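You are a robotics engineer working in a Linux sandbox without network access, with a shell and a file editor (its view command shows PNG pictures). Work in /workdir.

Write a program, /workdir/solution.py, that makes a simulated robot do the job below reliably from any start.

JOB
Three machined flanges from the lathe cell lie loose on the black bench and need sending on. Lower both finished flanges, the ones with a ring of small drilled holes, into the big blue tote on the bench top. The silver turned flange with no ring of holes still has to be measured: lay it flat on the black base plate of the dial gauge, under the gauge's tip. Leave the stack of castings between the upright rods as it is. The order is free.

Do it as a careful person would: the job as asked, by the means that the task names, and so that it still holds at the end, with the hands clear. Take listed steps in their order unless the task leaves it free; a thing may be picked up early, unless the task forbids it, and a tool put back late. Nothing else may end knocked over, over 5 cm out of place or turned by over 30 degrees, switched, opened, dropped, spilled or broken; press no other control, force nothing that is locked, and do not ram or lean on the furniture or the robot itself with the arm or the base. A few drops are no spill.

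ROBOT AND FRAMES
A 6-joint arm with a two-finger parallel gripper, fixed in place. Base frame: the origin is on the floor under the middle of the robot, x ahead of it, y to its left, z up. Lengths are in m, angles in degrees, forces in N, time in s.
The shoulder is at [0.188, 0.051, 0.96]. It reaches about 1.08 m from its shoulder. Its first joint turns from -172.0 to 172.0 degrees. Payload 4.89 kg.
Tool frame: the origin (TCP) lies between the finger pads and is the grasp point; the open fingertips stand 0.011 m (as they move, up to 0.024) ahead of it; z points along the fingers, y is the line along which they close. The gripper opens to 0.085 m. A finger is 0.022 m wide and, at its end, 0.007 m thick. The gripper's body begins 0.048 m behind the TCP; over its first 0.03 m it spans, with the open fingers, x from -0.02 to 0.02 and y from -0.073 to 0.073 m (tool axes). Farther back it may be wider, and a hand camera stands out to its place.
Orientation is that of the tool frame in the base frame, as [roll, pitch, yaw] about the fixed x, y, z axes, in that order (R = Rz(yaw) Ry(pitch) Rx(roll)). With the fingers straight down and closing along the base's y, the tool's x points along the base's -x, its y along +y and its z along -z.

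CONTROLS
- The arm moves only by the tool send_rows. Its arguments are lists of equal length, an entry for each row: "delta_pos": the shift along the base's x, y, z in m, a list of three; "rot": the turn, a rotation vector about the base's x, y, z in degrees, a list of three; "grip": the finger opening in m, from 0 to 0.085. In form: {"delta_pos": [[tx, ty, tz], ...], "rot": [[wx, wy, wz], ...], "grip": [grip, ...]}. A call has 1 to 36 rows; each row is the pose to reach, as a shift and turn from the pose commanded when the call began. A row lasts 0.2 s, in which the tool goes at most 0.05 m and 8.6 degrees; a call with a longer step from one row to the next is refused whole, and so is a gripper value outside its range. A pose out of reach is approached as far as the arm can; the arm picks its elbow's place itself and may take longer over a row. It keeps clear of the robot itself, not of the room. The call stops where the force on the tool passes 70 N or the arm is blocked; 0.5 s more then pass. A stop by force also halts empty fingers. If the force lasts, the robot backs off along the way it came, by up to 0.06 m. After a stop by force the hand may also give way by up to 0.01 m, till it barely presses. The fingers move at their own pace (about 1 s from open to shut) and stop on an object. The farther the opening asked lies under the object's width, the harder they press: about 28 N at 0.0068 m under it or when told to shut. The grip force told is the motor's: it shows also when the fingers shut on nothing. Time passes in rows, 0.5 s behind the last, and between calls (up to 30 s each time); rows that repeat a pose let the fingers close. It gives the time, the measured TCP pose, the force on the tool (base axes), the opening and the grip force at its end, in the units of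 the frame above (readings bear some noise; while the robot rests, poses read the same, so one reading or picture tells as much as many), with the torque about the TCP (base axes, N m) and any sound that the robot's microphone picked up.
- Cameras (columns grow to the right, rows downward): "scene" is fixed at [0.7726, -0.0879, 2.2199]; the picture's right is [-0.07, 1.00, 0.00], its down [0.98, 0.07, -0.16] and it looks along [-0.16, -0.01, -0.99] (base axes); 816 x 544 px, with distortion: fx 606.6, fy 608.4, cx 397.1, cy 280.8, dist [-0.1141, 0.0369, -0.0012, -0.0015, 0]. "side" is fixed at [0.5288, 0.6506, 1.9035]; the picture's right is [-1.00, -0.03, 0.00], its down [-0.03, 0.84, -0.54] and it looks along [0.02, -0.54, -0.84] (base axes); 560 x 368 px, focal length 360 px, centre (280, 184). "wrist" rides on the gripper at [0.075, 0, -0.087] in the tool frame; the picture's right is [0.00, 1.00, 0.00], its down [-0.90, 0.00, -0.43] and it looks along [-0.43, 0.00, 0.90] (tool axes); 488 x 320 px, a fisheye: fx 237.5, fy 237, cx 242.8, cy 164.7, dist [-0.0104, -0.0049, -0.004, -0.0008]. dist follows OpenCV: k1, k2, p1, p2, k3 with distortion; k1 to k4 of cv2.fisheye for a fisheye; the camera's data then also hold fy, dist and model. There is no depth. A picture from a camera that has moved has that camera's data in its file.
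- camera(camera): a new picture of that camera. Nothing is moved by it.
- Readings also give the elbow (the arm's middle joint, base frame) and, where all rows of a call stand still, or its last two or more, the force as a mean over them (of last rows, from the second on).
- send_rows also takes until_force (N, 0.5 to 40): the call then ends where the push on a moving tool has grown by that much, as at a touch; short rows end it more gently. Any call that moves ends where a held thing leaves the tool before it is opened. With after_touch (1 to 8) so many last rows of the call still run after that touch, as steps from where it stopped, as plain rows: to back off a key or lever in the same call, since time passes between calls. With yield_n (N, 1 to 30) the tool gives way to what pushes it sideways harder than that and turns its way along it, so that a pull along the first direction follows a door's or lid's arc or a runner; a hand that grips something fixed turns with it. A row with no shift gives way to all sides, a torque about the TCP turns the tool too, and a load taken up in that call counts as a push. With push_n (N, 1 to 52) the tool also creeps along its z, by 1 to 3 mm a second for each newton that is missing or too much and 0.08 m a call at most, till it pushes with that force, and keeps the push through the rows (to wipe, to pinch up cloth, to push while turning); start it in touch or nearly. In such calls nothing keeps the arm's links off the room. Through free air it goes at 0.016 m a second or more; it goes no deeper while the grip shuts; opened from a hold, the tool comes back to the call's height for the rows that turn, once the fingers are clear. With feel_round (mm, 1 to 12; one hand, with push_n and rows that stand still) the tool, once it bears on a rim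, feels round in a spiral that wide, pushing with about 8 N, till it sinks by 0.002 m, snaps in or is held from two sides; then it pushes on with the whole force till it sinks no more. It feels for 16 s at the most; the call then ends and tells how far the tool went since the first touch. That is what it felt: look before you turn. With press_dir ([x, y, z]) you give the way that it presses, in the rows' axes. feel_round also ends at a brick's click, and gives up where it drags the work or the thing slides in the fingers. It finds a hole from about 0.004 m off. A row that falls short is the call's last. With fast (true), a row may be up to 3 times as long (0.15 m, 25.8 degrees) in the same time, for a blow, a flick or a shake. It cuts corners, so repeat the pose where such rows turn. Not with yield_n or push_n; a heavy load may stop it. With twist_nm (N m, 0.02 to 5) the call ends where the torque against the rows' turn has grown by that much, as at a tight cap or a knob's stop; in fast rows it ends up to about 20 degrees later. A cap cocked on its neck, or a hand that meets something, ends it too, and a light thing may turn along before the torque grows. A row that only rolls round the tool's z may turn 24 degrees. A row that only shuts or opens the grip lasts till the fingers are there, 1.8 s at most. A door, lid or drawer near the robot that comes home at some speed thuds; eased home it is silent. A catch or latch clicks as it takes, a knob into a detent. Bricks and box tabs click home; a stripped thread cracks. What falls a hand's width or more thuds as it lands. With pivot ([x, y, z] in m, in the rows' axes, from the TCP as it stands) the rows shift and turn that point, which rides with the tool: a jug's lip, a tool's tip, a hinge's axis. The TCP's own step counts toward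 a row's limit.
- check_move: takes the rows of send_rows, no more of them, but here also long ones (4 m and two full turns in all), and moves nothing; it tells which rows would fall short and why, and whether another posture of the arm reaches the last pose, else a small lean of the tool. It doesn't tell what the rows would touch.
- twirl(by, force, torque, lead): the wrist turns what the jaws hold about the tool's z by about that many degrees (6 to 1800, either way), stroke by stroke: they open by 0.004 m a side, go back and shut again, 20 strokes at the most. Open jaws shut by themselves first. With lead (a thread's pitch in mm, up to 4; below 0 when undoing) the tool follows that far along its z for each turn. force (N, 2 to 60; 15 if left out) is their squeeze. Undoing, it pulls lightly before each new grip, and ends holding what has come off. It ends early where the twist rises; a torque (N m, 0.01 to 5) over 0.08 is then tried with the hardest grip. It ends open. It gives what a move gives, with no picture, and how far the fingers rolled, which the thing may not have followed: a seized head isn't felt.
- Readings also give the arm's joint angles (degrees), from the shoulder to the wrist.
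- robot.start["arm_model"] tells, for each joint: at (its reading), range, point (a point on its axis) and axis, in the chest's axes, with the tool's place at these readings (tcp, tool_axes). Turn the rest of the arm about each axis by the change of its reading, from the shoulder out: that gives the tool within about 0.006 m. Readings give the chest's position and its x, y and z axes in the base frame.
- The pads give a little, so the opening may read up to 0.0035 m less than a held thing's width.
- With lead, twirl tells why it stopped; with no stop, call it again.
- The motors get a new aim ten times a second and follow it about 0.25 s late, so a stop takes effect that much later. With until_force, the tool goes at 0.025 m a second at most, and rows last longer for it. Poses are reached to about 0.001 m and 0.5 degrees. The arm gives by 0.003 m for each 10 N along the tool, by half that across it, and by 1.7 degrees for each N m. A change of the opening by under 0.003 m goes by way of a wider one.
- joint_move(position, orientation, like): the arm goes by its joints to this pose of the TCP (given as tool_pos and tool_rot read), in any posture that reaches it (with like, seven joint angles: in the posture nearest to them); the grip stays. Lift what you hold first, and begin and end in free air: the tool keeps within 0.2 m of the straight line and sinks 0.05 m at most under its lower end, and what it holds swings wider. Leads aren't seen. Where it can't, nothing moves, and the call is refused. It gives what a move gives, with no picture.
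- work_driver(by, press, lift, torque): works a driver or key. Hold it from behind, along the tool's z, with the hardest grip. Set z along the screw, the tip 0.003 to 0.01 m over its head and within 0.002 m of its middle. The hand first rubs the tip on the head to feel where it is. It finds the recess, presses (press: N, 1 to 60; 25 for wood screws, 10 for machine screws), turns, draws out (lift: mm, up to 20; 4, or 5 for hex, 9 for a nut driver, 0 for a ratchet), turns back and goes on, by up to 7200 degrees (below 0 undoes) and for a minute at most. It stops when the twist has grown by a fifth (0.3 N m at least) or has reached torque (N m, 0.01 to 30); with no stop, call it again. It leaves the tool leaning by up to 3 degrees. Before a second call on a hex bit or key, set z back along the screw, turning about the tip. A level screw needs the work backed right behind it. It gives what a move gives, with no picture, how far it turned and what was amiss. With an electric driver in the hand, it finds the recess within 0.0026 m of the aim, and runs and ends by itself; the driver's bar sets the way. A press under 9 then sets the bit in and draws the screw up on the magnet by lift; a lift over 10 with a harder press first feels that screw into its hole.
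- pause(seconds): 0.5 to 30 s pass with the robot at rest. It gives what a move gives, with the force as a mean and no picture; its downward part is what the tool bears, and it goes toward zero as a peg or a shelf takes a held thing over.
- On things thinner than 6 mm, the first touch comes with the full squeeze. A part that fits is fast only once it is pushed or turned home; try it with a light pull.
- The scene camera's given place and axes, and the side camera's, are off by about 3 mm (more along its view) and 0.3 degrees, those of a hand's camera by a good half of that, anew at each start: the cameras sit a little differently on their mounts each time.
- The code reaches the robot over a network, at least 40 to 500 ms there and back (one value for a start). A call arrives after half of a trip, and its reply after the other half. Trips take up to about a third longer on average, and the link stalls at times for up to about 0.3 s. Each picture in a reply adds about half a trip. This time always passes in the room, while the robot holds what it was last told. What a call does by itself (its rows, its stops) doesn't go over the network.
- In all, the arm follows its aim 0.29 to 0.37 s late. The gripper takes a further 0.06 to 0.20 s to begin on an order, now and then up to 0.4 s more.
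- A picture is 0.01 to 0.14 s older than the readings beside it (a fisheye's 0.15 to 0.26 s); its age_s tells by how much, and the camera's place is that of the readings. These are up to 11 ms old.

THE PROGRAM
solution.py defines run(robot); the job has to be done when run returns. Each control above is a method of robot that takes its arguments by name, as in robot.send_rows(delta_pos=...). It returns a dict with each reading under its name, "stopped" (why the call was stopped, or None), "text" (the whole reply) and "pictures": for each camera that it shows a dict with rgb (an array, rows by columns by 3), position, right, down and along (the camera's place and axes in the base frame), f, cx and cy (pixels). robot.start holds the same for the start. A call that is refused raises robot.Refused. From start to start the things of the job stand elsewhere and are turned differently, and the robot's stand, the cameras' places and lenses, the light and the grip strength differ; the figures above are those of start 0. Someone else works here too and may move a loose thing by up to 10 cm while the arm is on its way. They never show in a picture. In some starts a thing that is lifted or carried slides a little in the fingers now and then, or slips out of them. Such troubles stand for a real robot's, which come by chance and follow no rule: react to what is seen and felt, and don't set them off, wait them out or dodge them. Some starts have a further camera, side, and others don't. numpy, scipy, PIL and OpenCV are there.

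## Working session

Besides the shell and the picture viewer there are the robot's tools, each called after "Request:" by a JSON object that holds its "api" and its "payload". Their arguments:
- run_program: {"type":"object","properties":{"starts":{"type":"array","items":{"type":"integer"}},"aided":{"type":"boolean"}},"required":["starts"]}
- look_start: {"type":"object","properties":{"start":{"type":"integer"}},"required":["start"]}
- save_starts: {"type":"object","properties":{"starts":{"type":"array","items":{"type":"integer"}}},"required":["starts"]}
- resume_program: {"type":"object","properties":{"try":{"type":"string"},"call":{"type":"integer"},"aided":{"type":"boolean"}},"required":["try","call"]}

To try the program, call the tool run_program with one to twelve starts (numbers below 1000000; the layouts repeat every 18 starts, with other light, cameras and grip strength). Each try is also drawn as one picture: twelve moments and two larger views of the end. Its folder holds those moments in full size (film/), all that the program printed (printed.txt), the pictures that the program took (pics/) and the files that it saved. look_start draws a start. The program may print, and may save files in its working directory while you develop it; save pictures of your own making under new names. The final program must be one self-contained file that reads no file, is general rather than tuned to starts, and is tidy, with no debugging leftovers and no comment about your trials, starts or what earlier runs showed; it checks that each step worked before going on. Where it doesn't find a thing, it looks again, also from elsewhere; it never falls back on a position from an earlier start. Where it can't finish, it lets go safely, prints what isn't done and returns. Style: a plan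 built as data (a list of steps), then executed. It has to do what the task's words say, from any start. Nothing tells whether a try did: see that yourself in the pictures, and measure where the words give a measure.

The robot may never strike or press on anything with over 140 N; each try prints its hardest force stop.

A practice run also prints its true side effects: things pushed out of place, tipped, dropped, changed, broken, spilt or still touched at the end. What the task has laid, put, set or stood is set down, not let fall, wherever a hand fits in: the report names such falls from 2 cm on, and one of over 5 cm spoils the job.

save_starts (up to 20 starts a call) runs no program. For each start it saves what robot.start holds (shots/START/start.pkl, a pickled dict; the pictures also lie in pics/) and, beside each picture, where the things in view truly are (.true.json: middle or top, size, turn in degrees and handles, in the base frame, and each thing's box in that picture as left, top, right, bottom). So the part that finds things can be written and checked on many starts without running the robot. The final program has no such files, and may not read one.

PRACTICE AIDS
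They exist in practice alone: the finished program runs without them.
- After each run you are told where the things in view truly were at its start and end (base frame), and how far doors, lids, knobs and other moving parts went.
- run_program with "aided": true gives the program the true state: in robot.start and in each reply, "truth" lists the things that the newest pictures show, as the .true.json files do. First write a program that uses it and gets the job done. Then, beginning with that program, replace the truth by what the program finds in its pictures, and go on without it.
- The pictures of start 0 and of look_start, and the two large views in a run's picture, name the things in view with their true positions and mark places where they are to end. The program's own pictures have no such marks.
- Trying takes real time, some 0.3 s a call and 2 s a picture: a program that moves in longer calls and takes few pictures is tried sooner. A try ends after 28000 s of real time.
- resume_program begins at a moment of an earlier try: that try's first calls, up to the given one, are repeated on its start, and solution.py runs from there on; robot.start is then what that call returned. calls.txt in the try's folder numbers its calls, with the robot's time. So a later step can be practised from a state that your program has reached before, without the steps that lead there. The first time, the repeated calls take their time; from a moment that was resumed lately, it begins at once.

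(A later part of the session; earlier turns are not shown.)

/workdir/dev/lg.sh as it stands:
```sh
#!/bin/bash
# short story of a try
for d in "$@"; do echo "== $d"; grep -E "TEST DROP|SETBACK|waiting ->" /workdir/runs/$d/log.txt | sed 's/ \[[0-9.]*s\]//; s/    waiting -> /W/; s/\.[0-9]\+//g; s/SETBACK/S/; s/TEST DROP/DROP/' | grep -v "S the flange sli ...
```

Request:
{"api": "run_program", "payload": {"starts": [221,237]}}

```text
start 221: the program ran to its end; ended at 846 s after 351 calls; force stops 0; side effects: flange was dropped, not set down; flange doesn't lie flat; picture: runs/015_start221/film.png
truly, at the start (base frame, m): drilled flange middle [0.53, -0.185, 0.866], turned -90.0 degrees; finished parts box middle [0.561, 0.279, 0.94], turned 11.0 degrees; drilled flange middle [0.528, -0.38, 0.866], turned -2.0 degrees; turned flange middle [0.531, -0.657, 0.866], turned -81.0 degrees; gauge table top [0.825, -0.2, 0.89], turned -90.0 degrees
truly, at the end (base frame, m): drilled flange middle [0.65, 0.273, 0.87], turned -88.0 degrees; finished parts box middle [0.557, 0.298, 0.94], turned 11.0 degrees; drilled flange middle [0.466, 0.312, 0.87], turned -79.0 degrees; turned flange middle [0.59, 0.121, 0.925], turned -80.0 degrees; gauge table top [0.825, -0.2, 0.89], turned -90.0 degrees; scrubbing brush middle [0.53, 0.703, 0.892], turned -90.0 degrees; rubber stamp middle [0.72, 0.6, 0.889], turned -90.0 degrees; job card middle [0.73, 0.76, 0.851], turned -87.0 degrees; bolt middle [0.875, 0.635, 0.857], turned -128.0 degrees; bolt middle [0.935, 0.615, 0.857], turned -75.0 degrees
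truly, parts that move: gauge plunger slides from 0 (shut) to 18 (open) mm: -0 at the start, -0 to -0 on the way, -0 at the end; gauge needle turns from -5 (shut) to 660 (open) degrees: -0 at the start, -0 to -0 on the way, -0 at the end; parts scale tare button slides from 0 (shut) to 2 (open) mm: -0 at the start, -0 to -0 on the way, -0 at the end
Could not carry the plain flange to the gauge: staged.
Could not carry the plain flange to the gauge: staged.
Could not carry the plain flange to the gauge: staged.
Could not carry the plain flange to the gauge: staged.
Could not carry the plain flange to the gauge: staged.
Not done: the plain flange is not under the gauge.

start 237: the program ran to its end; ended at 622 s after 233 calls; force stops 0; side effects: none; picture: runs/015_start237/film.png
truly, at the start (base frame, m): drilled flange middle [0.63, -0.135, 0.866], turned -90.0 degrees; finished parts box middle [0.7, 0.3, 0.94], turned -139.0 degrees; drilled flange middle [0.716, -0.357, 0.866], turned 13.0 degrees; turned flange middle [0.59, -0.62, 0.866], turned -101.0 degrees; gauge table top [0.925, -0.15, 0.89], turned -90.0 degrees
truly, at the end (base frame, m): drilled flange middle [0.788, 0.33, 0.87], turned -59.0 degrees; finished parts box middle [0.7, 0.3, 0.94], turned -139.0 degrees; drilled flange middle [0.61, 0.273, 0.87], turned -45.0 degrees; turned flange middle [0.586, -0.622, 0.866], turned -101.0 degrees; gauge table top [0.925, -0.15, 0.89], turned -90.0 degrees; bronze bush middle [1.0, 0.325, 0.864], turned -90.0 degrees; bronze bush middle [1.0, 0.283, 0.864], turned -70.0 degrees; bronze bush middle [1.0, 0.241, 0.864], turned -50.0 degrees; bronze bush middle [1.045, 0.305, 0.864], turned -30.0 degrees; bronze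 bush middle [1.045, 0.263, 0.864], turned -10.0 degrees; rubber stamp middle [0.82, 0.65, 0.889], turned -90.0 degrees; ink pad middle [1.018, 0.51, 0.858], turned 180.0 degrees; parts scale tare button middle [1.109, 0.475, 0.869], slid to -0.0 (shut 0.0, open 0.002)
truly, parts that move: gauge plunger slides from 0 (shut) to 18 (open) mm: -0 at the start, -0 to -0 on the way, -0 at the end; gauge needle turns from -5 (shut) to 660 (open) degrees: -0 at the start, -0 to -0 on the way, -0 at the end; parts scale tare button slides from 0 (shut) to 2 (open) mm: -0 at the start, -0 to -0 on the way, -0 at the end
Could not carry a drilled flange into the tote: the flange is not properly in the fingers.
Could not lift the plain flange: the flange slipped out of the fingers.
Could not grip the plain flange: the flange is no longer where it lay.
Could not grip the plain flange: the flange is no longer where it lay.
Could not grip the plain flange: the flange is no longer where it lay.
Not done: the plain flange is not under the gauge.
```

```bash
cd /workdir/dev; wc -l p*.py; cat build.sh; ./lg.sh 015_start237 | head -80
```

```text
  177 p0_head.py
  267 p1_vision.py
  123 p2_find.py
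  226 p3_arm.py
  463 p4_job.py
   27 p8_scen.py
   63 p9_spy.py
 1346 total
#!/bin/bash
cd /workdir/dev
cat p0_head.py p1_vision.py p2_find.py p3_arm.py p4_job.py > vis.py
if [ "$1" = final ]; then cp vis.py ../solution.py; else cat vis.py p9_spy.py | sed "s/TESTDROPS/${1:-0}/" > ../solution.py; fi
python3 -c "import vis" && wc -l ../solution.py
== 015_start237
W(F([629, -134, 882] t0 D), F([714, -357, 882] t0 D), F([589, -619, 883] t0))
S the flange is not properly in the fingers
W(F([628, -132, 882] t0 D), F([715, -356, 882] t0 D), F([588, -619, 883] t0))
W(F([585, -620, 883] t0))
S the flange is no longer where it lay
W(F([585, -620, 883] t0))
S the flange is no longer where it lay
W(F([585, -620, 883] t0))
S the flange is no longer where it lay
W()
```

```bash
cd /workdir/dev; cat p0_head.py p1_vision.py
```

```text
"""Sorts three flanges: the drilled ones go into the blue tote, the plain one under the dial gauge.

A flange is wider than the gripper opens, so it is held with one finger in its bore and the
other on its outer edge; one that has fallen with its hub up is held by the hub.
Lengths are in metres and angles in degrees, in the base frame.
"""
from contextlib import suppress
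from dataclasses import dataclass, field, replace
from functools import cached_property
from itertools import islice, product
from typing import Callable

import cv2
import numpy as np
from scipy.optimize import least_squares
from scipy.spatial.transform import Rotation

# Sizes of the bench and of the things on it.
BENCH_Z = 0.85
BENCH_AREA = ((0.35, 1.15), (-0.90, 0.70))      # x and y ranges that are searched
FLANGE_R, RECESS_R, BORE_R, HUB_R = 0.090, 0.056, 0.015, 0.032
FLANGE_H, DISC_H, RECESS_DEPTH = 0.032, 0.010, 0.006
HOLE_RING_R, HOLE_COUNT = 0.070, 6
TOTE_HALF = np.array([0.2015, 0.1515])
TOTE_INNER_HALF = np.array([0.188, 0.138])
TOTE_FOOT_HALF = np.array([0.189, 0.139])
TOTE_RIM_Z, TOTE_FLOOR_Z = BENCH_Z + 0.180, BENCH_Z + 0.004
PLATE_Z = BENCH_Z + 0.040
PLATE_FRONT, PLATE_BACK, PLATE_HALF_WIDTH = 0.145, -0.085, 0.110    # from the dial's face
DIAL_Z, DIAL_R = PLATE_Z + 0.129, 0.027
TIP_AHEAD = -0.010                                                  # from the dial's face
STACK_R, CASTING_PITCH, CASTING_RIM_Z = 0.130, 0.026, BENCH_Z + 0.042

UP = np.array([0.0, 0.0, 1.0])


class Setback(Exception):
    """A step did not work out; the bench has to be looked over again."""


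def heading(angle):
    """Level unit vector(s) at this angle from the x axis."""
    a = np.radians(angle)
    return np.stack([np.cos(a), np.sin(a), np.zeros_like(a)], -1)


def bearing(vector):
    return float(np.degrees(np.arctan2(vector[1], vector[0])))


def leaning(angle, towards):
    """The unit vector that leans from the vertical by this angle, towards this heading."""
    return np.cos(np.radians(angle)) * UP + np.sin(np.radians(angle)) * heading(towards)


def angle_between(a, b):
    return float(np.degrees(np.arccos(np.clip(np.dot(a, b), -1.0, 1.0))))


def at_height(point, z):
    return np.array([point[0], point[1], z])


def level_distance(a, b):
    return np.linalg.norm((np.asarray(a) - np.asarray(b))[..., :2], axis=-1)


def count_near(places, point, distance):
    return sum(level_distance(point, place) < distance for place in places)


def off_rectangle(points, centre, yaw, half):
    """Level distance from a rectangle's outline; negative inside."""
    q = np.abs((points - centre) @ heading(np.array([yaw, yaw + 90.0])).T) - half
    return np.linalg.norm(np.maximum(q, 0), axis=-1) + np.minimum(q.max(-1), 0)


def swing(start, end):
    """The least rotation that takes one unit vector to another."""
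    axis = np.cross(start, end)
    size = np.linalg.norm(axis)
    return Rotation.from_rotvec(axis / max(size, 1e-12) * np.arctan2(size, np.dot(start, end)))


def grid(*ranges):
    return np.stack(np.meshgrid(*ranges, indexing="ij"), -1).reshape(-1, len(ranges))


def span(half, step):
    n = int(round(half / step))
    return np.arange(-n, n + 1) * step


# ------------------------------------------------------------------ things

@dataclass
class Flange:
    """centre is the middle of the uppermost face, axis is that face's normal."""
    centre: np.ndarray
    axis: np.ndarray = field(default_factory=UP.copy)
    drilled: bool = False
    hub_up: bool = False

    @property
    def disc_depth(self):
        """How far the disc's upper face lies under the uppermost one."""
        return FLANGE_H - DISC_H if self.hub_up else 0.0

    @property
    def rings(self):
        """The circles that show from above: radius, depth, and 1 if it is brighter inside, else -1."""
        return (FLANGE_R, self.disc_depth, 1), (BORE_R if self.hub_up else RECESS_R, 0.0, -1)

    @property
    def tilt(self):
        return angle_between(self.axis, UP)

    @property
    def foot(self):
        """The middle of the lowest face."""
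        return self.centre - FLANGE_H * self.axis

    @property
    def top(self):
        return self.centre[2] + FLANGE_R * np.hypot(*self.axis[:2])

    def raised(self, height):
        return replace(self, centre=self.centre + height * UP)

    def moved(self, rotation, shift):
        return replace(self, centre=rotation.apply(self.centre) + shift, axis=rotation.apply(self.axis))


def lying_on(point):
    return Flange(point + FLANGE_H * UP)


@dataclass
class Tote:
    """centre is the middle of the rim, yaw is the direction of the long sides."""
    centre: np.ndarray
    yaw: float

    @property
    def axes(self):
        return heading(np.array([self.yaw, self.yaw + 90.0]))

    def local(self, points):
        return (np.asarray(points) - self.centre) @ self.axes.T

    def outside(self, points, half=TOTE_HALF):
        return off_rectangle(points, self.centre, self.yaw, half)


@dataclass
class Gauge:
    """dial is the middle of the dial's face, yaw is the way that it faces."""
    dial: np.ndarray
    yaw: float

    def ahead(self, distance, z=PLATE_Z):
        return at_height(self.dial + distance * heading(self.yaw), z)

    @property
    def seat(self):
        """Where a flange's foot is when the tip is on the middle of its ring."""
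        return self.ahead(TIP_AHEAD + HOLE_RING_R)

    def off_plate(self, points):
        half = ((PLATE_FRONT - PLATE_BACK) / 2, PLATE_HALF_WIDTH)
        return off_rectangle(points, self.ahead((PLATE_FRONT + PLATE_BACK) / 2), self.yaw, half)

    def off_column(self, points):
        """Level distance from the dial, its holder and the post."""
        return off_rectangle(points, self.ahead(PLATE_BACK / 2), self.yaw, (-PLATE_BACK / 2, DIAL_R))


# ------------------------------------------------------------------ pictures

class View:
    """One picture with its camera model. hand is (position, rotation, gap) for the wrist camera."""

    def __init__(self, picture, hand=None, mount=None):
        self.hand = hand
        self.given = (np.array(picture["position"], float),
                      np.array([picture[k] for k in ("right", "down", "along")], float))
        self.focal = np.array([picture["f"], picture.get("fy", picture["f"])], float)
        self.middle = np.array([picture["cx"], picture["cy"]], float)
        self.fisheye = picture.get("model") == "fisheye"
        self.dist = np.array(picture.get("dist", np.zeros(5)), float)
        self.remount(np.zeros(6) if mount is None else mount)

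        rgb = np.asarray(picture["rgb"], np.float32)
        smooth = cv2.GaussianBlur(rgb, (0, 0), 0.6)
        hidden = self._hidden(rgb)
        self.grey = np.where(hidden, np.nan, np.log(smooth.mean(2) + 8)).astype(np.float32)
        blue = (smooth[..., 2] - smooth[..., :2].mean(2)) / (smooth.max(2) + 10)
        self.blue = np.where(hidden, np.nan, blue).astype(np.float32)

    def remount(self, mount):
        """Corrects the given camera pose by a shift and a turn in the camera's own axes."""
        origin, axes = self.given
        self.origin = origin + mount[:3] @ axes
        self.axes = Rotation.from_rotvec(mount[3:]).as_matrix() @ axes

    def _hidden(self, rgb):
        """Pixels outside the lens circle or behind the gripper."""
        mask = np.zeros(rgb.shape[:2], np.uint8)
        if self.fisheye:
            _, labels = cv2.connectedComponents((cv2.medianBlur(rgb.max(2), 3) < 6).astype(np.uint8))
            for corner in {labels[0, 0], labels[0, -1], labels[-1, 0], labels[-1, -1]} - {0}:
                mask[labels == corner] = 1
            mask = cv2.dilate(mask, np.ones((7, 7), np.uint8))
        if self.hand is not None:
            position, rotation, gap = self.hand
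            boxes = [((-0.04, 0.04), (-0.04, 0.04), (-0.09, -0.077))]
            for s in (-1, 1):
                boxes += [((-0.013, 0.013), (s * (gap / 2 - 0.002), s * (gap / 2 + 0.012)), (-0.04, 0.014)),
                          ((-0.021, 0.021), (s * (gap / 2 - 0.002), s * (gap / 2 + 0.032)), (-0.08, -0.034)),
                          ((-0.021, 0.021), (s * 0.012, s * gap / 2), (-0.08, -0.055))]
            for box in boxes:
                self._cover(mask, rotation.apply(grid(*(np.linspace(*side, 3) for side in box))) + position)
        return mask > 0

    def _cover(self, mask, points):
        cv2.fillConvexPoly(mask, cv2.convexHull(self.project(points).round().astype(np.int32)), 1)

    def without(self, flange):
        """Blanks out what this flange covers."""
        mask = np.zeros(self.grey.shape, np.uint8)
        self._cover(mask, ring_points(flange, FLANGE_R + 0.004, flange.disc_depth, 36)[0])
        self.grey[mask > 0] = self.blue[mask > 0] = np.nan
        return self

    def project(self, points):
        q = (points - self.origin) @ self.axes.T
        depth = np.maximum(q[..., 2], 1e-4)
        x, y = q[..., 0] / depth, q[..., 1] / depth
        r2 = x * x + y * y
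        k = self.dist
        if self.fisheye:
            r = np.sqrt(r2) + 1e-12
            t = np.arctan(r)
            scale = t * np.polyval([k[3], k[2], k[1], k[0], 1], t * t) / r
            x, y = x * scale, y * scale
        else:
            scale = np.polyval([k[4], k[1], k[0], 1], np.minimum(r2, 2.0))
            x, y = (x * scale + 2 * k[2] * x * y + k[3] * (r2 + 2 * x * x),
                    y * scale + 2 * k[3] * x * y + k[2] * (r2 + 2 * y * y))
        return np.clip(np.stack([x, y], -1) * self.focal + self.middle, -1e4, 1e4)

    def sample(self, channel, points):
        """The channel's values where these points show; nan where they don't."""
        pixels = self.project(points).astype(np.float32).reshape(-1, 2)
        count = len(pixels)
        pixels = np.pad(pixels, ((0, -count % 1024), (0, 0))).reshape(-1, 1024, 2)
        values = cv2.remap(channel, pixels, None, cv2.INTER_LINEAR, borderValue=np.nan)
        return values.ravel()[:count].reshape(points.shape[:-1])

    def contrast(self, channel, points, outward, reach, full):
        """How much higher the channel is inside these edge points than outside, from -1 to 1."""
        step = self.sample(channel, points - reach * outward) - self.sample(channel, points + reach * outward)
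        return np.clip(step / full, -1, 1)

    def edges(self, channel, points, outward, reach, least):
        """Looks along outward for the steepest fall; gives the edge points and which were found."""
        pixel = np.linalg.norm(points - self.origin, axis=-1).mean() / self.focal[0]
        offsets = span(reach + pixel, pixel / 4)
        profile = self.sample(channel, points[:, None] + offsets[:, None] * outward[:, None])
        fall = profile[:, :-8] - profile[:, 8:]
        seen = np.isfinite(fall).all(1)
        fall = np.nan_to_num(fall)
        peak = fall.max(1, keepdims=True)
        best = fall.argmax(1)[:, None]
        index = np.arange(fall.shape[1])
        weight = np.maximum(fall - 0.6 * peak, 0) * (np.abs(index - best) <= 6) + 1e-9
        offset = (weight * offsets[4:-4]).sum(1) / weight.sum(1)
        found = seen & (peak[:, 0] > least) & (best[:, 0] > 0) & (best[:, 0] < index[-1])
        return points + offset[:, None] * outward, found, seen


def support(values, least_share=0.5):
    """Mean over the last axis; what is unseen beyond this share counts as no support."""
    seen = np.isfinite(values).sum(-1)
    return np.nansum(values, -1) / np.maximum(seen, least_share * values.shape[-1])


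def bench_points(step, z):
    (x0, x1), (y0, y1) = BENCH_AREA
    xs, ys = np.arange(x0, x1, step), np.arange(y0, y1, step)
    return grid(xs, ys, [z]).reshape(len(xs), len(ys), 3)


# ------------------------------------------------------------------ finding flanges

def ring_points(flange, radius, depth, count):
    outward = swing(UP, flange.axis).apply(heading(np.arange(count) * 360.0 / count))
    return flange.centre + radius * outward - depth * flange.axis, outward


def ring_map(view, z, radius, sign, step):
    """For each point of the bench, how well a level circle about it at this height follows an edge."""
    top = cv2.GaussianBlur(view.sample(view.grey, bench_points(step, z)), (5, 5), 1.0)
    slope = np.stack(np.gradient(top))
    seen = np.isfinite(slope).all(0).astype(np.float32)
    slope = np.nan_to_num(slope / (np.hypot(*slope) + 0.02)).astype(np.float32)
    offsets = np.stack(np.meshgrid(*[span(radius + 0.004, step)] * 2, indexing="ij"))
    distance = np.hypot(*offsets) + 1e-9
    ring = np.exp(-((distance - radius) / step) ** 2)
    ring /= ring.sum()
    total = sum(cv2.filter2D(part, -1, ring * offset / distance, borderType=cv2.BORDER_CONSTANT)
                for part, offset in zip(slope, offsets))
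    return -sign * total / np.maximum(cv2.filter2D(seen, -1, ring, borderType=cv2.BORDER_CONSTANT), 0.65)


def spot_flanges(view, z, hub_up, least):
    """Level flanges with their top at this height, anywhere on the bench: a list of (score, centre)."""
    step = 0.002
    rings = Flange(np.zeros(3), hub_up=hub_up).rings
    score = np.min([ring_map(view, z - depth, radius, sign, step) for radius, depth, sign in rings], 0)
    peaks = (score > least) & (score == cv2.dilate(score, np.ones((41, 41), np.uint8)))
    return list(zip(score[peaks], bench_points(step, z)[peaks]))


def ring_evidence(view, flange, shifts, reach):
    """How clearly each of the flange's circles shows, for each of these shifts of it."""
    scores = []
    for radius, depth, sign in flange.rings:
        points, outward = ring_points(flange, radius, depth, 36)
        scores.append(sign * support(view.contrast(view.grey, shifts[:, None] + points, outward, reach, 0.2)))
    return np.array(scores)


def search_flange(view, near, shifts, axes, reach):
    """The flange that suits the picture best, of those with one of these shifts and one of these axes."""
    scores = np.array([ring_evidence(view, replace(near, axis=axis), shifts, reach).mean(0) for axis in axes])
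    axis, shift = np.unravel_index(scores.argmax(), scores.shape)
    return replace(near, centre=near.centre + shifts[shift], axis=axes[axis])


def flange_edges(view, flange, reach):
    """The lines of sight to the edge of each of the flange's circles, and the count of places looked at."""
    sights, looked = [], 0
    for radius, depth, sign in flange.rings:
        points, outward = ring_points(flange, radius, depth, 120)
        hits, found, seen = view.edges(view.grey, points, sign * outward, reach, 0.04)
        sights.append((hits[found] - view.origin) @ view.axes.T)
        looked += seen.sum()
    return sights, looked


def flange_misfit(view, flange, sights):
    """How far each line of sight passes from its circle, in pixels."""
    misfits = []
    for (radius, depth, _), lines in zip(flange.rings, sights):
        middle = flange.centre - depth * flange.axis - view.origin
        rays = lines @ view.axes
        spoke = rays * (middle @ flange.axis / (rays @ flange.axis))[:, None] - middle
        misfits.append((np.linalg.norm(spoke, axis=1) - radius) / np.linalg.norm(lines, axis=1) * view.focal[0])
    return np.concatenate(misfits)


def fit_flange(view, guess, may_tilt=False):
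    """Fits a flange to the edges near the guess. Gives it with the share of edges that agree."""
    def posed(p):
        axis = guess.axis + (np.array([p[3], p[4], 0.0]) if may_tilt else 0.0)
        return replace(guess, centre=guess.centre + p[:3], axis=axis / np.linalg.norm(axis))

    p = np.zeros(5 if may_tilt else 3)
    for reach in (0.006, 0.003, 0.002):
        sights, looked = flange_edges(view, posed(p), reach)
        if sum(map(len, sights)) < 40:
            return guess, 0.0
        fit = least_squares(lambda q: flange_misfit(view, posed(q), sights), p,
                            loss="cauchy", f_scale=0.5, x_scale=0.01)
        p = fit.x
    return posed(p), (np.abs(fit.fun) < 1.0).sum() / max(looked, 120)


def hole_evidence(view, flange):
    """How clearly evenly spaced spots on the ring differ from the metal round them."""
    points, outward = ring_points(flange, HOLE_RING_R, flange.disc_depth, 120)
    along = np.cross(flange.axis, outward)
    around = [points + 0.009 * way for way in (outward, -outward, along, -along)]
    differences = []
    for channel in (view.grey, view.blue):
        step = np.array([view.sample(channel, p) for p in around]) - view.sample(channel, points)
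        differences.append(np.maximum(step.min(0), (-step).min(0)))
    spots = np.clip(np.max(differences, 0) / 0.2, 0, 1)
    return support(spots.reshape(HOLE_COUNT, -1).T).max()


def find_flange(view, near, reach):
    """The flange that shows within this reach of another's place, either way up, level or leaning; else None."""
    tilted = [leaning(tilt, towards) for tilt in (8, 16, 24) for towards in np.arange(0, 360, 240 / tilt ** 0.8)]
    searches = (([near.axis], reach, 0.004, [0.0]),
                ([UP] + tilted, min(reach, 0.04), 0.008, [-0.012, 0.0, 0.012, 0.024]))
    for hub_up, (axes, within, step, heights) in product((False, True), searches):
        shifts = grid(span(within, step), span(within, step), heights)
        shifts = shifts[np.hypot(*shifts.T[:2]) < within + step]
        guess = search_flange(view, replace(near, hub_up=hub_up), shifts, axes, 0.75 * step)
        free, level = fit_flange(view, guess, may_tilt=True), fit_flange(view, replace(guess, axis=UP))
        flange, quality = level if level[1] > free[1] - 0.08 else free
        if quality > 0.5 and ring_evidence(view, flange, np.zeros((1, 3)), 0.003).min() > 0.3:
            return replace(flange, drilled=bool(hole_evidence(view, flange) > 0.5))
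    return None


def find_held_flange(view, expected):
    """The flange in the fingers, which may have slid and turned there; else None."""
    flange, quality = fit_flange(view, expected, may_tilt=True)
    if quality < 0.7:
        _, rotation, _ = view.hand
        shifts = rotation.apply(grid(span(0.016, 0.004), span(0.004, 0.004), span(0.016, 0.004)))
        turns = Rotation.from_rotvec(rotation.apply(grid(span(16, 4), span(16, 4), [0.0])), degrees=True)
        guess = search_flange(view, expected, shifts, turns.apply(expected.axis), 0.003)
        flange, quality = max((flange, quality), fit_flange(view, guess, may_tilt=True), key=lambda fit: fit[1])
    return flange if quality > 0.4 else None


def calibrate_mount(views, place):
    """The wrist camera's mounting error, from views of one level flange at about this place, with the hand turned."""
    usual = np.array([0.002] * 3 + [np.radians(0.2)] * 3)
    edges = []
    for view in views:
        seen = find_flange(view, Flange(place), 0.03)
        if not seen or seen.hub_up or seen.tilt > 0 or abs(seen.centre[2] - place[2]) > 0.01:
            return None
        edges.append(flange_edges(view, seen, 0.002)[0])

    def misfit(p):
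        posed = Flange(place + [p[6], p[7], 0.0])
        parts = [0.7 * p[:6] / usual]
        for view, sights in zip(views, edges):
            view.remount(p[:6])
            parts.append(flange_misfit(view, posed, sights))
        return np.concatenate(parts)

    rough = least_squares(misfit, np.zeros(8), x_scale=0.003)
    fit = least_squares(misfit, rough.x, loss="soft_l1", f_scale=0.7, x_scale=0.003)
    plausible = np.median(np.abs(fit.fun)) < 0.5 and np.all(np.abs(fit.x[:6]) < 5 * usual)
    return fit.x[:6] if plausible else None
```

```bash
cd /workdir/dev; cat p4_job.py
```

```text
# ------------------------------------------------------------------ the job

GRIP_OFFSET, GRIP_DEPTH = 0.0497, 0.015     # of the TCP from the flange's middle, and under its face
HOVER = GRIP_DEPTH + 0.023                  # over the grip, with the fingertips above the flange
LIFT = FLANGE_H + 0.023                     # a flange so high passes over one that lies
WALL_GAP = 0.011
ENTRY_TILT = 9.0                            # lets a flange's far edge pass under the gauge's tip
ROUNDS = 30

# Ways to hold a flange: the TCP's offset and depth, and the hand's lean, which adds to its reach.
BORE_GRIPS = [(side * GRIP_OFFSET, depth, side * lean) for side in (-1, 1)
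              for depth, lean in ((GRIP_DEPTH, 0.0), (0.010, 10.0))]
HUB_GRIPS = [(0.0, 0.002, 0.0)]

# Where the wrist camera overlooks the bench; the second sweep is made if something is missing.
SWEEPS = ([Pose(np.array([0.50, y, 1.25]), 0.0, leaning(15, 180)) for y in (0.25, -0.10, -0.45)],
          [Pose(np.array([x, y, 1.20]), yaw, leaning(5, 180))
           for x, y, yaw in ((0.45, -0.60, -20), (0.55, -0.30, 0), (0.65, -0.05, 0), (0.55, 0.20, 0),
                             (0.45, 0.45, 20))])


class Job:
    """The steps of the job, with what they have to remember."""

    def __init__(self, robot):
        self.arm = Arm(robot)
        self.bench = Bench()
        self.gauge_measured = False
        self.hold = None            # the held flange, in the tool frame
        self.target = None          # where it is to lie, with the hand's yaw
        self.doubted = []           # where a close look did not bear out a dial
        self.tried = []             # where the hand went for a flange
        self.missed = []            # where it could not grip it
        self.aimed = []             # where the fingers or a flange were sent; fresh places come first
        self.laid = []              # where flanges were set down

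    def travel(self, goal):
        for leg in self.bench.route(self.arm.pose, goal, self.hold):
            if any(self.arm.pose.steps_to(pose, 0.003, 1.0) > 1 for pose in leg):
                self.arm.move(*leg)

    def look_from(self, pose):
        self.travel(pose.drawn_in(lambda near: self.bench.clearance(near) > 1.5 * MARGIN))
        return self.arm.look()

    def look_at(self, point, facing):
        """A close view of this point, with the camera facing about this way."""
        yaw = max(yaws_at(point), key=lambda option: heading(option) @ heading(facing))
        return self.look_from(Pose(at_height(point - 0.03 * heading(yaw), max(CRUISE_Z, point[2] + 0.17)), yaw))

    # ---- looking the bench over

    def survey(self):
        """Finds the tote, the gauge, the stack and the three flanges."""
        self.bench.flanges = []
        views = []
        for sweep in SWEEPS:
            views += [self.look_from(pose) for pose in sweep]
            overview = views + [self.arm.look(camera) for camera in self.arm.fixed_cameras]
            if self.spot_fixtures(views, overview):
                if self.arm.mount is None:
                    self.calibrate(overview)
                self.find_flanges(overview + [self.measure_tote(), self.measure_gauge()])
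                if len(self.bench.flanges) == 3:
                    return
        if not self.gauge_measured:
            raise Setback("the tote, the gauge or the stack is not to be seen")

    def spot_fixtures(self, wrist_views, views):
        bench = self.bench
        if bench.stack is None:
            score, stack = spot_stack(wrist_views)
            bench.stack = stack if score > 0.25 else None
        if not self.gauge_measured:
            score, dial = spot_dial(views, self.doubted)
            bench.gauge = Gauge(dial, 180.0) if score > 0.5 else None
        score, tote = spot_tote(views)
        bench.tote = tote if score > 0.22 else bench.tote
        return all(thing is not None for thing in (bench.tote, bench.gauge, bench.stack))

    def may_lie_at(self, centre):
        """False for the castings, for places in mid air and for those far out of reach."""
        borne = centre[2] < TOTE_RIM_Z or abs(self.bench.tote.outside(centre)) < FLANGE_R
        return borne and level_distance(centre, self.bench.stack) > 0.16 and level_distance(centre, SHOULDER) < 1.05

    def likely_places(self, views, lies, least):
        """Where the views suggest a flange, the likeliest first. lies are pairs of its floor and hub_up."""
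        hits = [hit for view in views for floor, hub_up in lies
                for hit in spot_flanges(view, floor + FLANGE_H, hub_up, least)]
        places = []
        for _, centre in sorted(hits, key=lambda hit: -hit[0]):
            if all(np.linalg.norm(centre - place) > 0.035 for place in places) and self.may_lie_at(centre):
                places.append(centre)
        return places

    def calibrate(self, views):
        """Finds how the wrist camera sits on its mount, by looking at one flange from two sides."""
        places = [centre for centre in self.likely_places(views, [(BENCH_Z, False)], 0.55)
                  if self.bench.tote.outside(centre) > 0]
        for place in sorted(places[:3], key=lambda centre: level_distance(centre, SHOULDER)):
            with suppress(Setback):
                sides = [self.look_at(place, bearing(place - SHOULDER) + turn) for turn in (-80.0, 80.0)]
                self.arm.mount = calibrate_mount(sides, place)
            if self.arm.mount is not None:
                return

    def measure_tote(self):
        tote = self.bench.tote
        yaw = tote.yaw % 180 - 90
        view = self.look_from(Pose(at_height(tote.centre - 0.03 * heading(yaw), TOTE_RIM_Z + 0.22), yaw))
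        tote, quality = fit_tote([view], tote)
        if quality < 0.25:
            raise Setback("the tote's rim is not where it seemed to be")
        self.bench.tote = tote
        return view

    def measure_gauge(self):
        gauge = self.bench.gauge
        side = gauge.yaw + (0, 15, -15)[len(self.doubted) % 3]
        view = self.look_from(Pose(gauge.dial + 0.19 * heading(side) + 0.10 * UP, side - 180, leaning(12, side)))
        if not self.gauge_measured:
            seen, quality = fit_gauge(view, gauge.dial)
            if quality < 0.5:
                self.doubted.append(gauge.dial)
                raise Setback("the gauge is not where it seemed to be")
            self.bench.gauge, self.gauge_measured = seen, True
        return view

    def find_flanges(self, views):
        """Takes a close look at each place where one of the views suggests a flange."""
        flanges, tote = self.bench.flanges, self.bench.tote

        def unknown(centre, distance):
            return not count_near([flange.centre for flange in flanges], centre, distance)

        lies = list(product((BENCH_Z, PLATE_Z, TOTE_RIM_Z - 0.01), (False, True)))
        places = (place for place in self.likely_places(views, lies, 0.3) if len(flanges) < 3 and unknown(place, 0.05))
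        for place in islice(places, 10):
            behind = tote.centre if tote.outside(place) < 0 else SHOULDER
            with suppress(Setback):
                flange = find_flange(self.look_at(place, bearing(place - behind)), Flange(place), 0.04)
                if flange and unknown(flange.centre, 0.02) and self.may_lie_at(flange.centre):
                    flanges.append(flange)

    # ---- what is done and what is not

    def in_place(self, flange):
        if flange.drilled:
            return self.bench.tote.outside(flange.centre) < 0 and flange.top < TOTE_RIM_Z
        return flange.tilt < 3 and np.linalg.norm(flange.foot - self.bench.gauge.seat) < 0.012

    def waiting(self):
        """The flanges still to be moved, in their order. One that fell into the tote is to be laid properly."""
        def finished(flange):
            misses, lays = (count_near(places, flange.centre, 0.015) for places in (self.missed, self.laid))
            return misses >= 3 or (self.in_place(flange) and misses + lays > 0)

        def turn(flange):
            covered = any(level_distance(flange.centre, other.centre) < 1.9 * FLANGE_R and other.top > flange.top
                          for other in self.bench.flanges)
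            misses, tries = (count_near(places, flange.centre, 0.015) for places in (self.missed, self.tried))
            return misses, covered, tries // 3, not flange.drilled, self.bench.tote.outside(flange.centre)

        return sorted((flange for flange in self.bench.flanges if not finished(flange)), key=turn)

    def not_done(self):
        placed = [flange.drilled for flange in self.bench.flanges if self.in_place(flange)]
        missing = ["a drilled flange is not in the tote"] * (2 - placed.count(True))
        return missing + ["the plain flange is not under the gauge"] * (False not in placed)

    # ---- taking a flange

    def gauge_yaw(self, hold):
        """The hand's yaw at which the hand and its camera are farthest from the gauge."""
        return self.bench.gauge.yaw - 180 - (0 if hold.hub_up else 90 * np.sign(hold.centre[1]))

    def choose_grasp(self, flange):
        """The hold and the yaw with the most room, at the flange and at where it goes."""
        options = []
        for offset, depth, lean in HUB_GRIPS if flange.hub_up else BORE_GRIPS:
            hold = replace(flange, centre=np.array([0.0, offset, -depth]), axis=-UP)
            hold = hold.moved(Rotation.from_euler("x", lean, degrees=True), 0.0)
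            later, room_later = self.arm.pose.yaw, np.inf
            if not flange.drilled:
                later = self.gauge_yaw(hold)
                room_later = min(self.bench.clearance(pose_holding(hold, lying_on(self.bench.gauge.ahead(d)), later),
                                                      ignoring=flange) for d in (0.1, 0.15, 0.2)) + MARGIN
            for yaw in yaws_at(flange.centre):
                grasp = pose_holding(hold, flange, yaw)
                if grasp.in_reach and grasp.backed(HOVER).in_reach and grasp.lowest > BENCH_Z + 0.002:
                    room = min(self.bench.clearance(grasp.backed(d).drawn_in(), ignoring=flange)
                               for d in (0.0, 0.05, 0.11))
                    if room > 0.002:
                        cost = 3e-5 * abs(yaw - later) + 0.01 * count_near(self.aimed, grasp.position, 0.025)
                        options.append((min(room, room_later, 0.03) - cost - 0.004 * abs(lean), hold, yaw))
        if not options:
            raise Setback("the flange cannot be gripped where it lies")
        return max(options, key=lambda option: option[0])[1:]

    def grip(self, flange):
        """Looks again on the way down, and shuts the fingers only round a flange that is still there."""
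        self.tried.append(flange.centre)
        self.missed.append(flange.centre)
        for _ in range(5):
            hold, yaw = self.choose_grasp(flange)
            self.travel(pose_holding(hold, flange, yaw).backed(0.11).drawn_in())
            seen = find_flange(self.arm.look(), flange, 0.12)
            if not seen or (seen.drilled, seen.hub_up) != (flange.drilled, flange.hub_up):
                raise Setback("the flange is no longer where it lay")
            stayed = np.linalg.norm(seen.centre - flange.centre) < 0.008
            flange.centre, flange.axis = seen.centre, seen.axis
            if stayed and self.reach_into(flange, hold, yaw):
                break
        else:
            raise Setback("the fingers do not get into the flange")
        self.arm.set_fingers(SHUT)
        width = 2 * HUB_R if flange.hub_up else FLANGE_R - BORE_R
        if not width - 0.005 < self.arm.gap < width + 0.007:
            self.arm.set_fingers(OPEN)
            raise Setback("the fingers did not shut on the flange")
        self.missed.pop()
        self.bench.flanges = [other for other in self.bench.flanges if other is not flange]
        self.hold = hold

    def reach_into(self, flange, hold, yaw):
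        """Lowers the open fingers to the grasp; backs out if they touch or the flange has moved."""
        def still_there():
            seen, quality = fit_flange(self.arm.look(), flange)
            if quality < 0.45 or np.linalg.norm(seen.centre - flange.centre) > 0.006:
                return False
            flange.centre = seen.centre
            return True

        self.arm.move(pose_holding(hold, flange, yaw).backed(HOVER))
        if not still_there():
            return False
        grasp = pose_holding(hold, flange, yaw)
        self.aimed.append(grasp.position)
        self.arm.move(grasp.backed(HOVER - 0.004))
        if not self.arm.feel_towards(grasp) and still_there():
            return True
        self.arm.move(grasp.backed(HOVER), step=0.015)
        return False

    def lift(self):
        """Lifts the flange, clear of the gauge's tip and of the tote's lip."""
        arm, gauge, tote = self.arm, self.bench.gauge, self.bench.tote
        if gauge.off_column(self.held.centre) < FLANGE_R + 0.01:
            arm.move(arm.pose.shifted(0.003 * UP))
            arm.feel_towards(arm.pose.shifted(0.05 * heading(gauge.yaw)))
        arm.move(arm.pose.shifted(LIFT * UP).drawn_in(), step=0.02)
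        self.measure_hold()
        centre = self.held.centre
        lack = FLANGE_R + 1.5 * MARGIN - tote.outside(centre)
        if tote.outside(centre) > 0 and lack > 0:
            ways = heading(np.arange(0.0, 360.0, 15.0))
            arm.move(arm.pose.shifted(lack * ways[tote.outside(centre + 0.01 * ways).argmax()]).drawn_in())

    # ---- carrying a flange

    @property
    def held(self):
        pose = self.arm.pose
        return self.hold.moved(pose.rotation, pose.position)

    def measure_hold(self):
        """Sees how the flange sits in the fingers, since it may slide there. Gives the view."""
        view, pose = self.arm.look(), self.arm.pose
        flange = find_held_flange(view, self.held)
        if not flange or not self.arm.holding:
            raise Setback("the flange is not properly in the fingers")
        self.hold = flange.moved(pose.rotation.inv(), -pose.rotation.inv().apply(pose.position))
        return view

    def ease_to(self, flange, yaw, step=0.005, within=0.002):
        """Brings the held flange to this place slowly, making up for any slide on the way."""
        for _ in range(5):
            start = self.arm.pose
            if self.arm.feel_towards(pose_holding(self.hold, flange, yaw), step):
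                self.back_off(start)
            self.measure_hold()
            held = self.held
            if np.linalg.norm(held.centre - flange.centre) < within and angle_between(held.axis, flange.axis) < 1.5:
                return
        raise Setback("something is in the flange's way")

    def back_off(self, start):
        """After a touch, takes the flange a little way back, and up by as much as it has sunk in the fingers."""
        back, before = self.arm.pose.line_to(start, 0.008)[0], self.held
        self.measure_hold()
        sunk = before.foot[2] - self.held.foot[2]
        self.arm.move(back.shifted((max(sunk, 0.0) + 0.001) * UP))

    def choose_tote_spot(self):
        """A free corner of the tote, else the top of the flange in it, and a yaw with room for the hand."""
        tote = self.bench.tote
        room = TOTE_INNER_HALF - FLANGE_R - WALL_GAP
        spots = [lying_on(at_height(tote.centre + (signs * room) @ tote.axes, TOTE_FLOOR_Z))
                 for signs in grid([-1, 1], [-1, 1])]
        other = next((flange for flange in self.bench.flanges if tote.outside(flange.centre) < 0), None)
        if other:
            spots = [spot for spot in spots if level_distance(spot.centre, other.centre) > 2 * FLANGE_R + 0.003]
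            middle = tote.centre + np.clip(tote.local(other.centre), -room, room) @ tote.axes
            spots = spots or [lying_on(at_height(middle, other.centre[2] - RECESS_DEPTH / 2))]
        options = []
        for spot in spots:
            for yaw in yaws_at(spot.centre):
                poses = [pose_holding(self.hold, flange, yaw) for flange in (spot, *self.tote_approach(spot))]
                if all(pose.in_reach for pose in poses):
                    space = min(self.bench.clearance(pose.backed(0.02), ignoring=other) for pose in poses)
                    space = min(space, self.bench.clearance(poses[0]) + MARGIN, 0.03)
                    if space > 0:
                        cost = 3e-5 * abs(yaw - self.arm.pose.yaw) + 0.02 * count_near(self.aimed, spot.centre, 0.01)
                        options.append((space - cost, spot, yaw))
        if not options:
            raise Setback("there is no room for the hand in the tote")
        return max(options, key=lambda option: option[0])[1:]

    def tote_approach(self, spot):
        """Where a flange passes on its way to the spot: over the rim and low, both well off the walls."""
        middle = (spot.centre + self.bench.tote.centre) / 2
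        return Flange(at_height(middle, CRUISE_Z + GRIP_DEPTH)), Flange(at_height(middle, spot.centre[2] + LIFT))

    def carry_to_tote(self):
        tote = self.bench.tote
        spot, yaw = self.target = self.choose_tote_spot()
        self.aimed.append(spot.centre)
        over, low = self.tote_approach(spot)
        if self.in_place(self.held):
            self.travel(pose_holding(self.hold, low, yaw))
            self.measure_hold()
            return
        self.travel(pose_holding(self.hold, over, yaw))
        views = [self.measure_hold().without(self.held)] + [self.arm.look(name) for name in self.arm.fixed_cameras]
        seen, quality = max(fit_tote(views, tote), fit_tote(views, spot_tote(views)[1]), key=lambda fit: fit[1])
        if quality > 0.25 and level_distance(seen.centre, tote.centre) > 0.015:
            raise Setback("the tote is no longer where it stood")
        self.ease_to(low, yaw, step=0.01, within=0.006)

    def bring_over_spot(self):
        spot, yaw = self.target
        self.ease_to(spot.raised(LIFT - 0.01), yaw)

    def carry_to_gauge(self):
        gauge = self.bench.gauge
        seat, yaw = self.target = lying_on(gauge.seat), self.gauge_yaw(self.hold)
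        self.travel(pose_holding(self.hold, lying_on(gauge.seat + 0.13 * heading(gauge.yaw) + 0.025 * UP), yaw))
        self.measure_hold()

    def slide_under_tip(self):
        """The tip hangs lower than a disc on its hub, so that goes in nose down and is then levelled."""
        seat, yaw = self.target
        facing = self.bench.gauge.yaw
        tilt = swing(UP, leaning(0.0 if self.hold.hub_up else ENTRY_TILT, facing + 180))
        toe = seat.foot - HUB_R * heading(facing)
        nose_down = seat.moved(tilt, toe - tilt.apply(toe))
        waiting = nose_down.moved(Rotation.identity(), 0.04 * heading(facing))
        self.ease_to(waiting.raised(0.015), yaw, within=0.006)
        self.ease_to(waiting.raised(0.004), yaw, within=0.0015)
        self.ease_to(nose_down.raised(0.004), yaw)
        self.ease_to(seat.raised(0.004), yaw)

    # ---- putting a flange down

    def set_down(self):
        """Lowers the flange until it is felt and seen to stand."""
        spot, yaw = self.target
        for _ in range(4):
            touched = self.arm.feel_towards(pose_holding(self.hold, spot.raised(-0.006), yaw), step=0.002)
            self.measure_hold()
            if touched and self.held.tilt < 7 and abs(self.held.foot[2] - spot.foot[2]) < 0.005:
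                return
            self.arm.move(self.arm.pose.shifted(0.008 * UP))
            self.ease_to(spot.raised(0.004), yaw)
        raise Setback("the flange does not come to rest")

    def release(self):
        """Opens, draws the fingers out and sees that the flange has stayed."""
        left = self.held
        self.withdraw()
        flange = find_flange(self.arm.look(), left, 0.02)
        if not flange or not self.in_place(flange):
            raise Setback("the flange did not stay where it was put")
        self.bench.flanges.append(flange)
        self.laid.append(flange.centre)

    def withdraw(self):
        self.hold = None
        if self.arm.holding:
            self.arm.set_fingers(OPEN)
        try:
            self.arm.move(self.arm.pose.backed(0.06).drawn_in(), step=0.015)
        finally:
            if self.arm.grip != OPEN:
                self.arm.set_fingers(OPEN)

    def carry_back(self):
        """Takes the held flange over the nearest place on the bench where one has lain and that is free."""
        spots = [lying_on(at_height(place, BENCH_Z)) for place in self.tried if self.bench.tote.outside(place) > 0]
        poses = [pose_holding(self.hold, spot, yaw) for spot in spots for yaw in yaws_at(spot.centre)]
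        for pose in sorted(poses, key=lambda pose: self.arm.pose.steps_to(pose, 0.04)):
            if pose.shifted(LIFT * UP).in_reach and self.bench.clearance(pose, self.hold) > 0.002:
                return self.travel(pose.shifted(LIFT * UP))

    def let_go_safely(self):
        """Sets a held flange down on the bench, or else where it is, and frees the hand."""
        arm = self.arm
        arm.settle()
        if arm.holding and self.hold:
            with suppress(Setback):
                self.carry_back()
        if arm.holding:
            with suppress(Setback):
                arm.feel_towards(arm.pose.shifted((BENCH_Z - arm.pose.position[2]) * UP))
        with suppress(Setback):
            self.withdraw()


# ------------------------------------------------------------------ the plan

@dataclass
class Step:
    text: str
    action: Callable
    arguments: tuple = ()


def build_plan(job):
    plan = []
    for flange in job.waiting():
        kind = "a drilled flange" if flange.drilled else "the plain flange"
        plan += [Step(f"grip {kind}", job.grip, (flange,)),
                 Step(f"lift {kind}", job.lift)]
        if flange.drilled:
            plan += [Step(f"carry {kind} into the tote", job.carry_to_tote),
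                     Step(f"bring {kind} over its spot", job.bring_over_spot)]
        else:
            plan += [Step(f"carry {kind} to the gauge", job.carry_to_gauge),
                     Step(f"slide {kind} under the tip", job.slide_under_tip)]
        plan += [Step(f"set {kind} down", job.set_down),
                 Step(f"let go of {kind}", job.release)]
    return plan


def run(robot):
    """Looks, plans and acts, until a look finds nothing more that can be done."""
    job = Job(robot)
    for _ in range(ROUNDS):
        step = Step("look the bench over", job.survey)
        try:
            step.action()
            plan = build_plan(job)
            if not plan:
                break
            for step in plan:
                step.action(*step.arguments)
        except Setback as setback:
            print(f"Could not {step.text}: {setback}.")
            job.let_go_safely()
    missing = job.not_done()
    print(f"Not done: {'; '.join(missing)}." if missing else "Done.")
```

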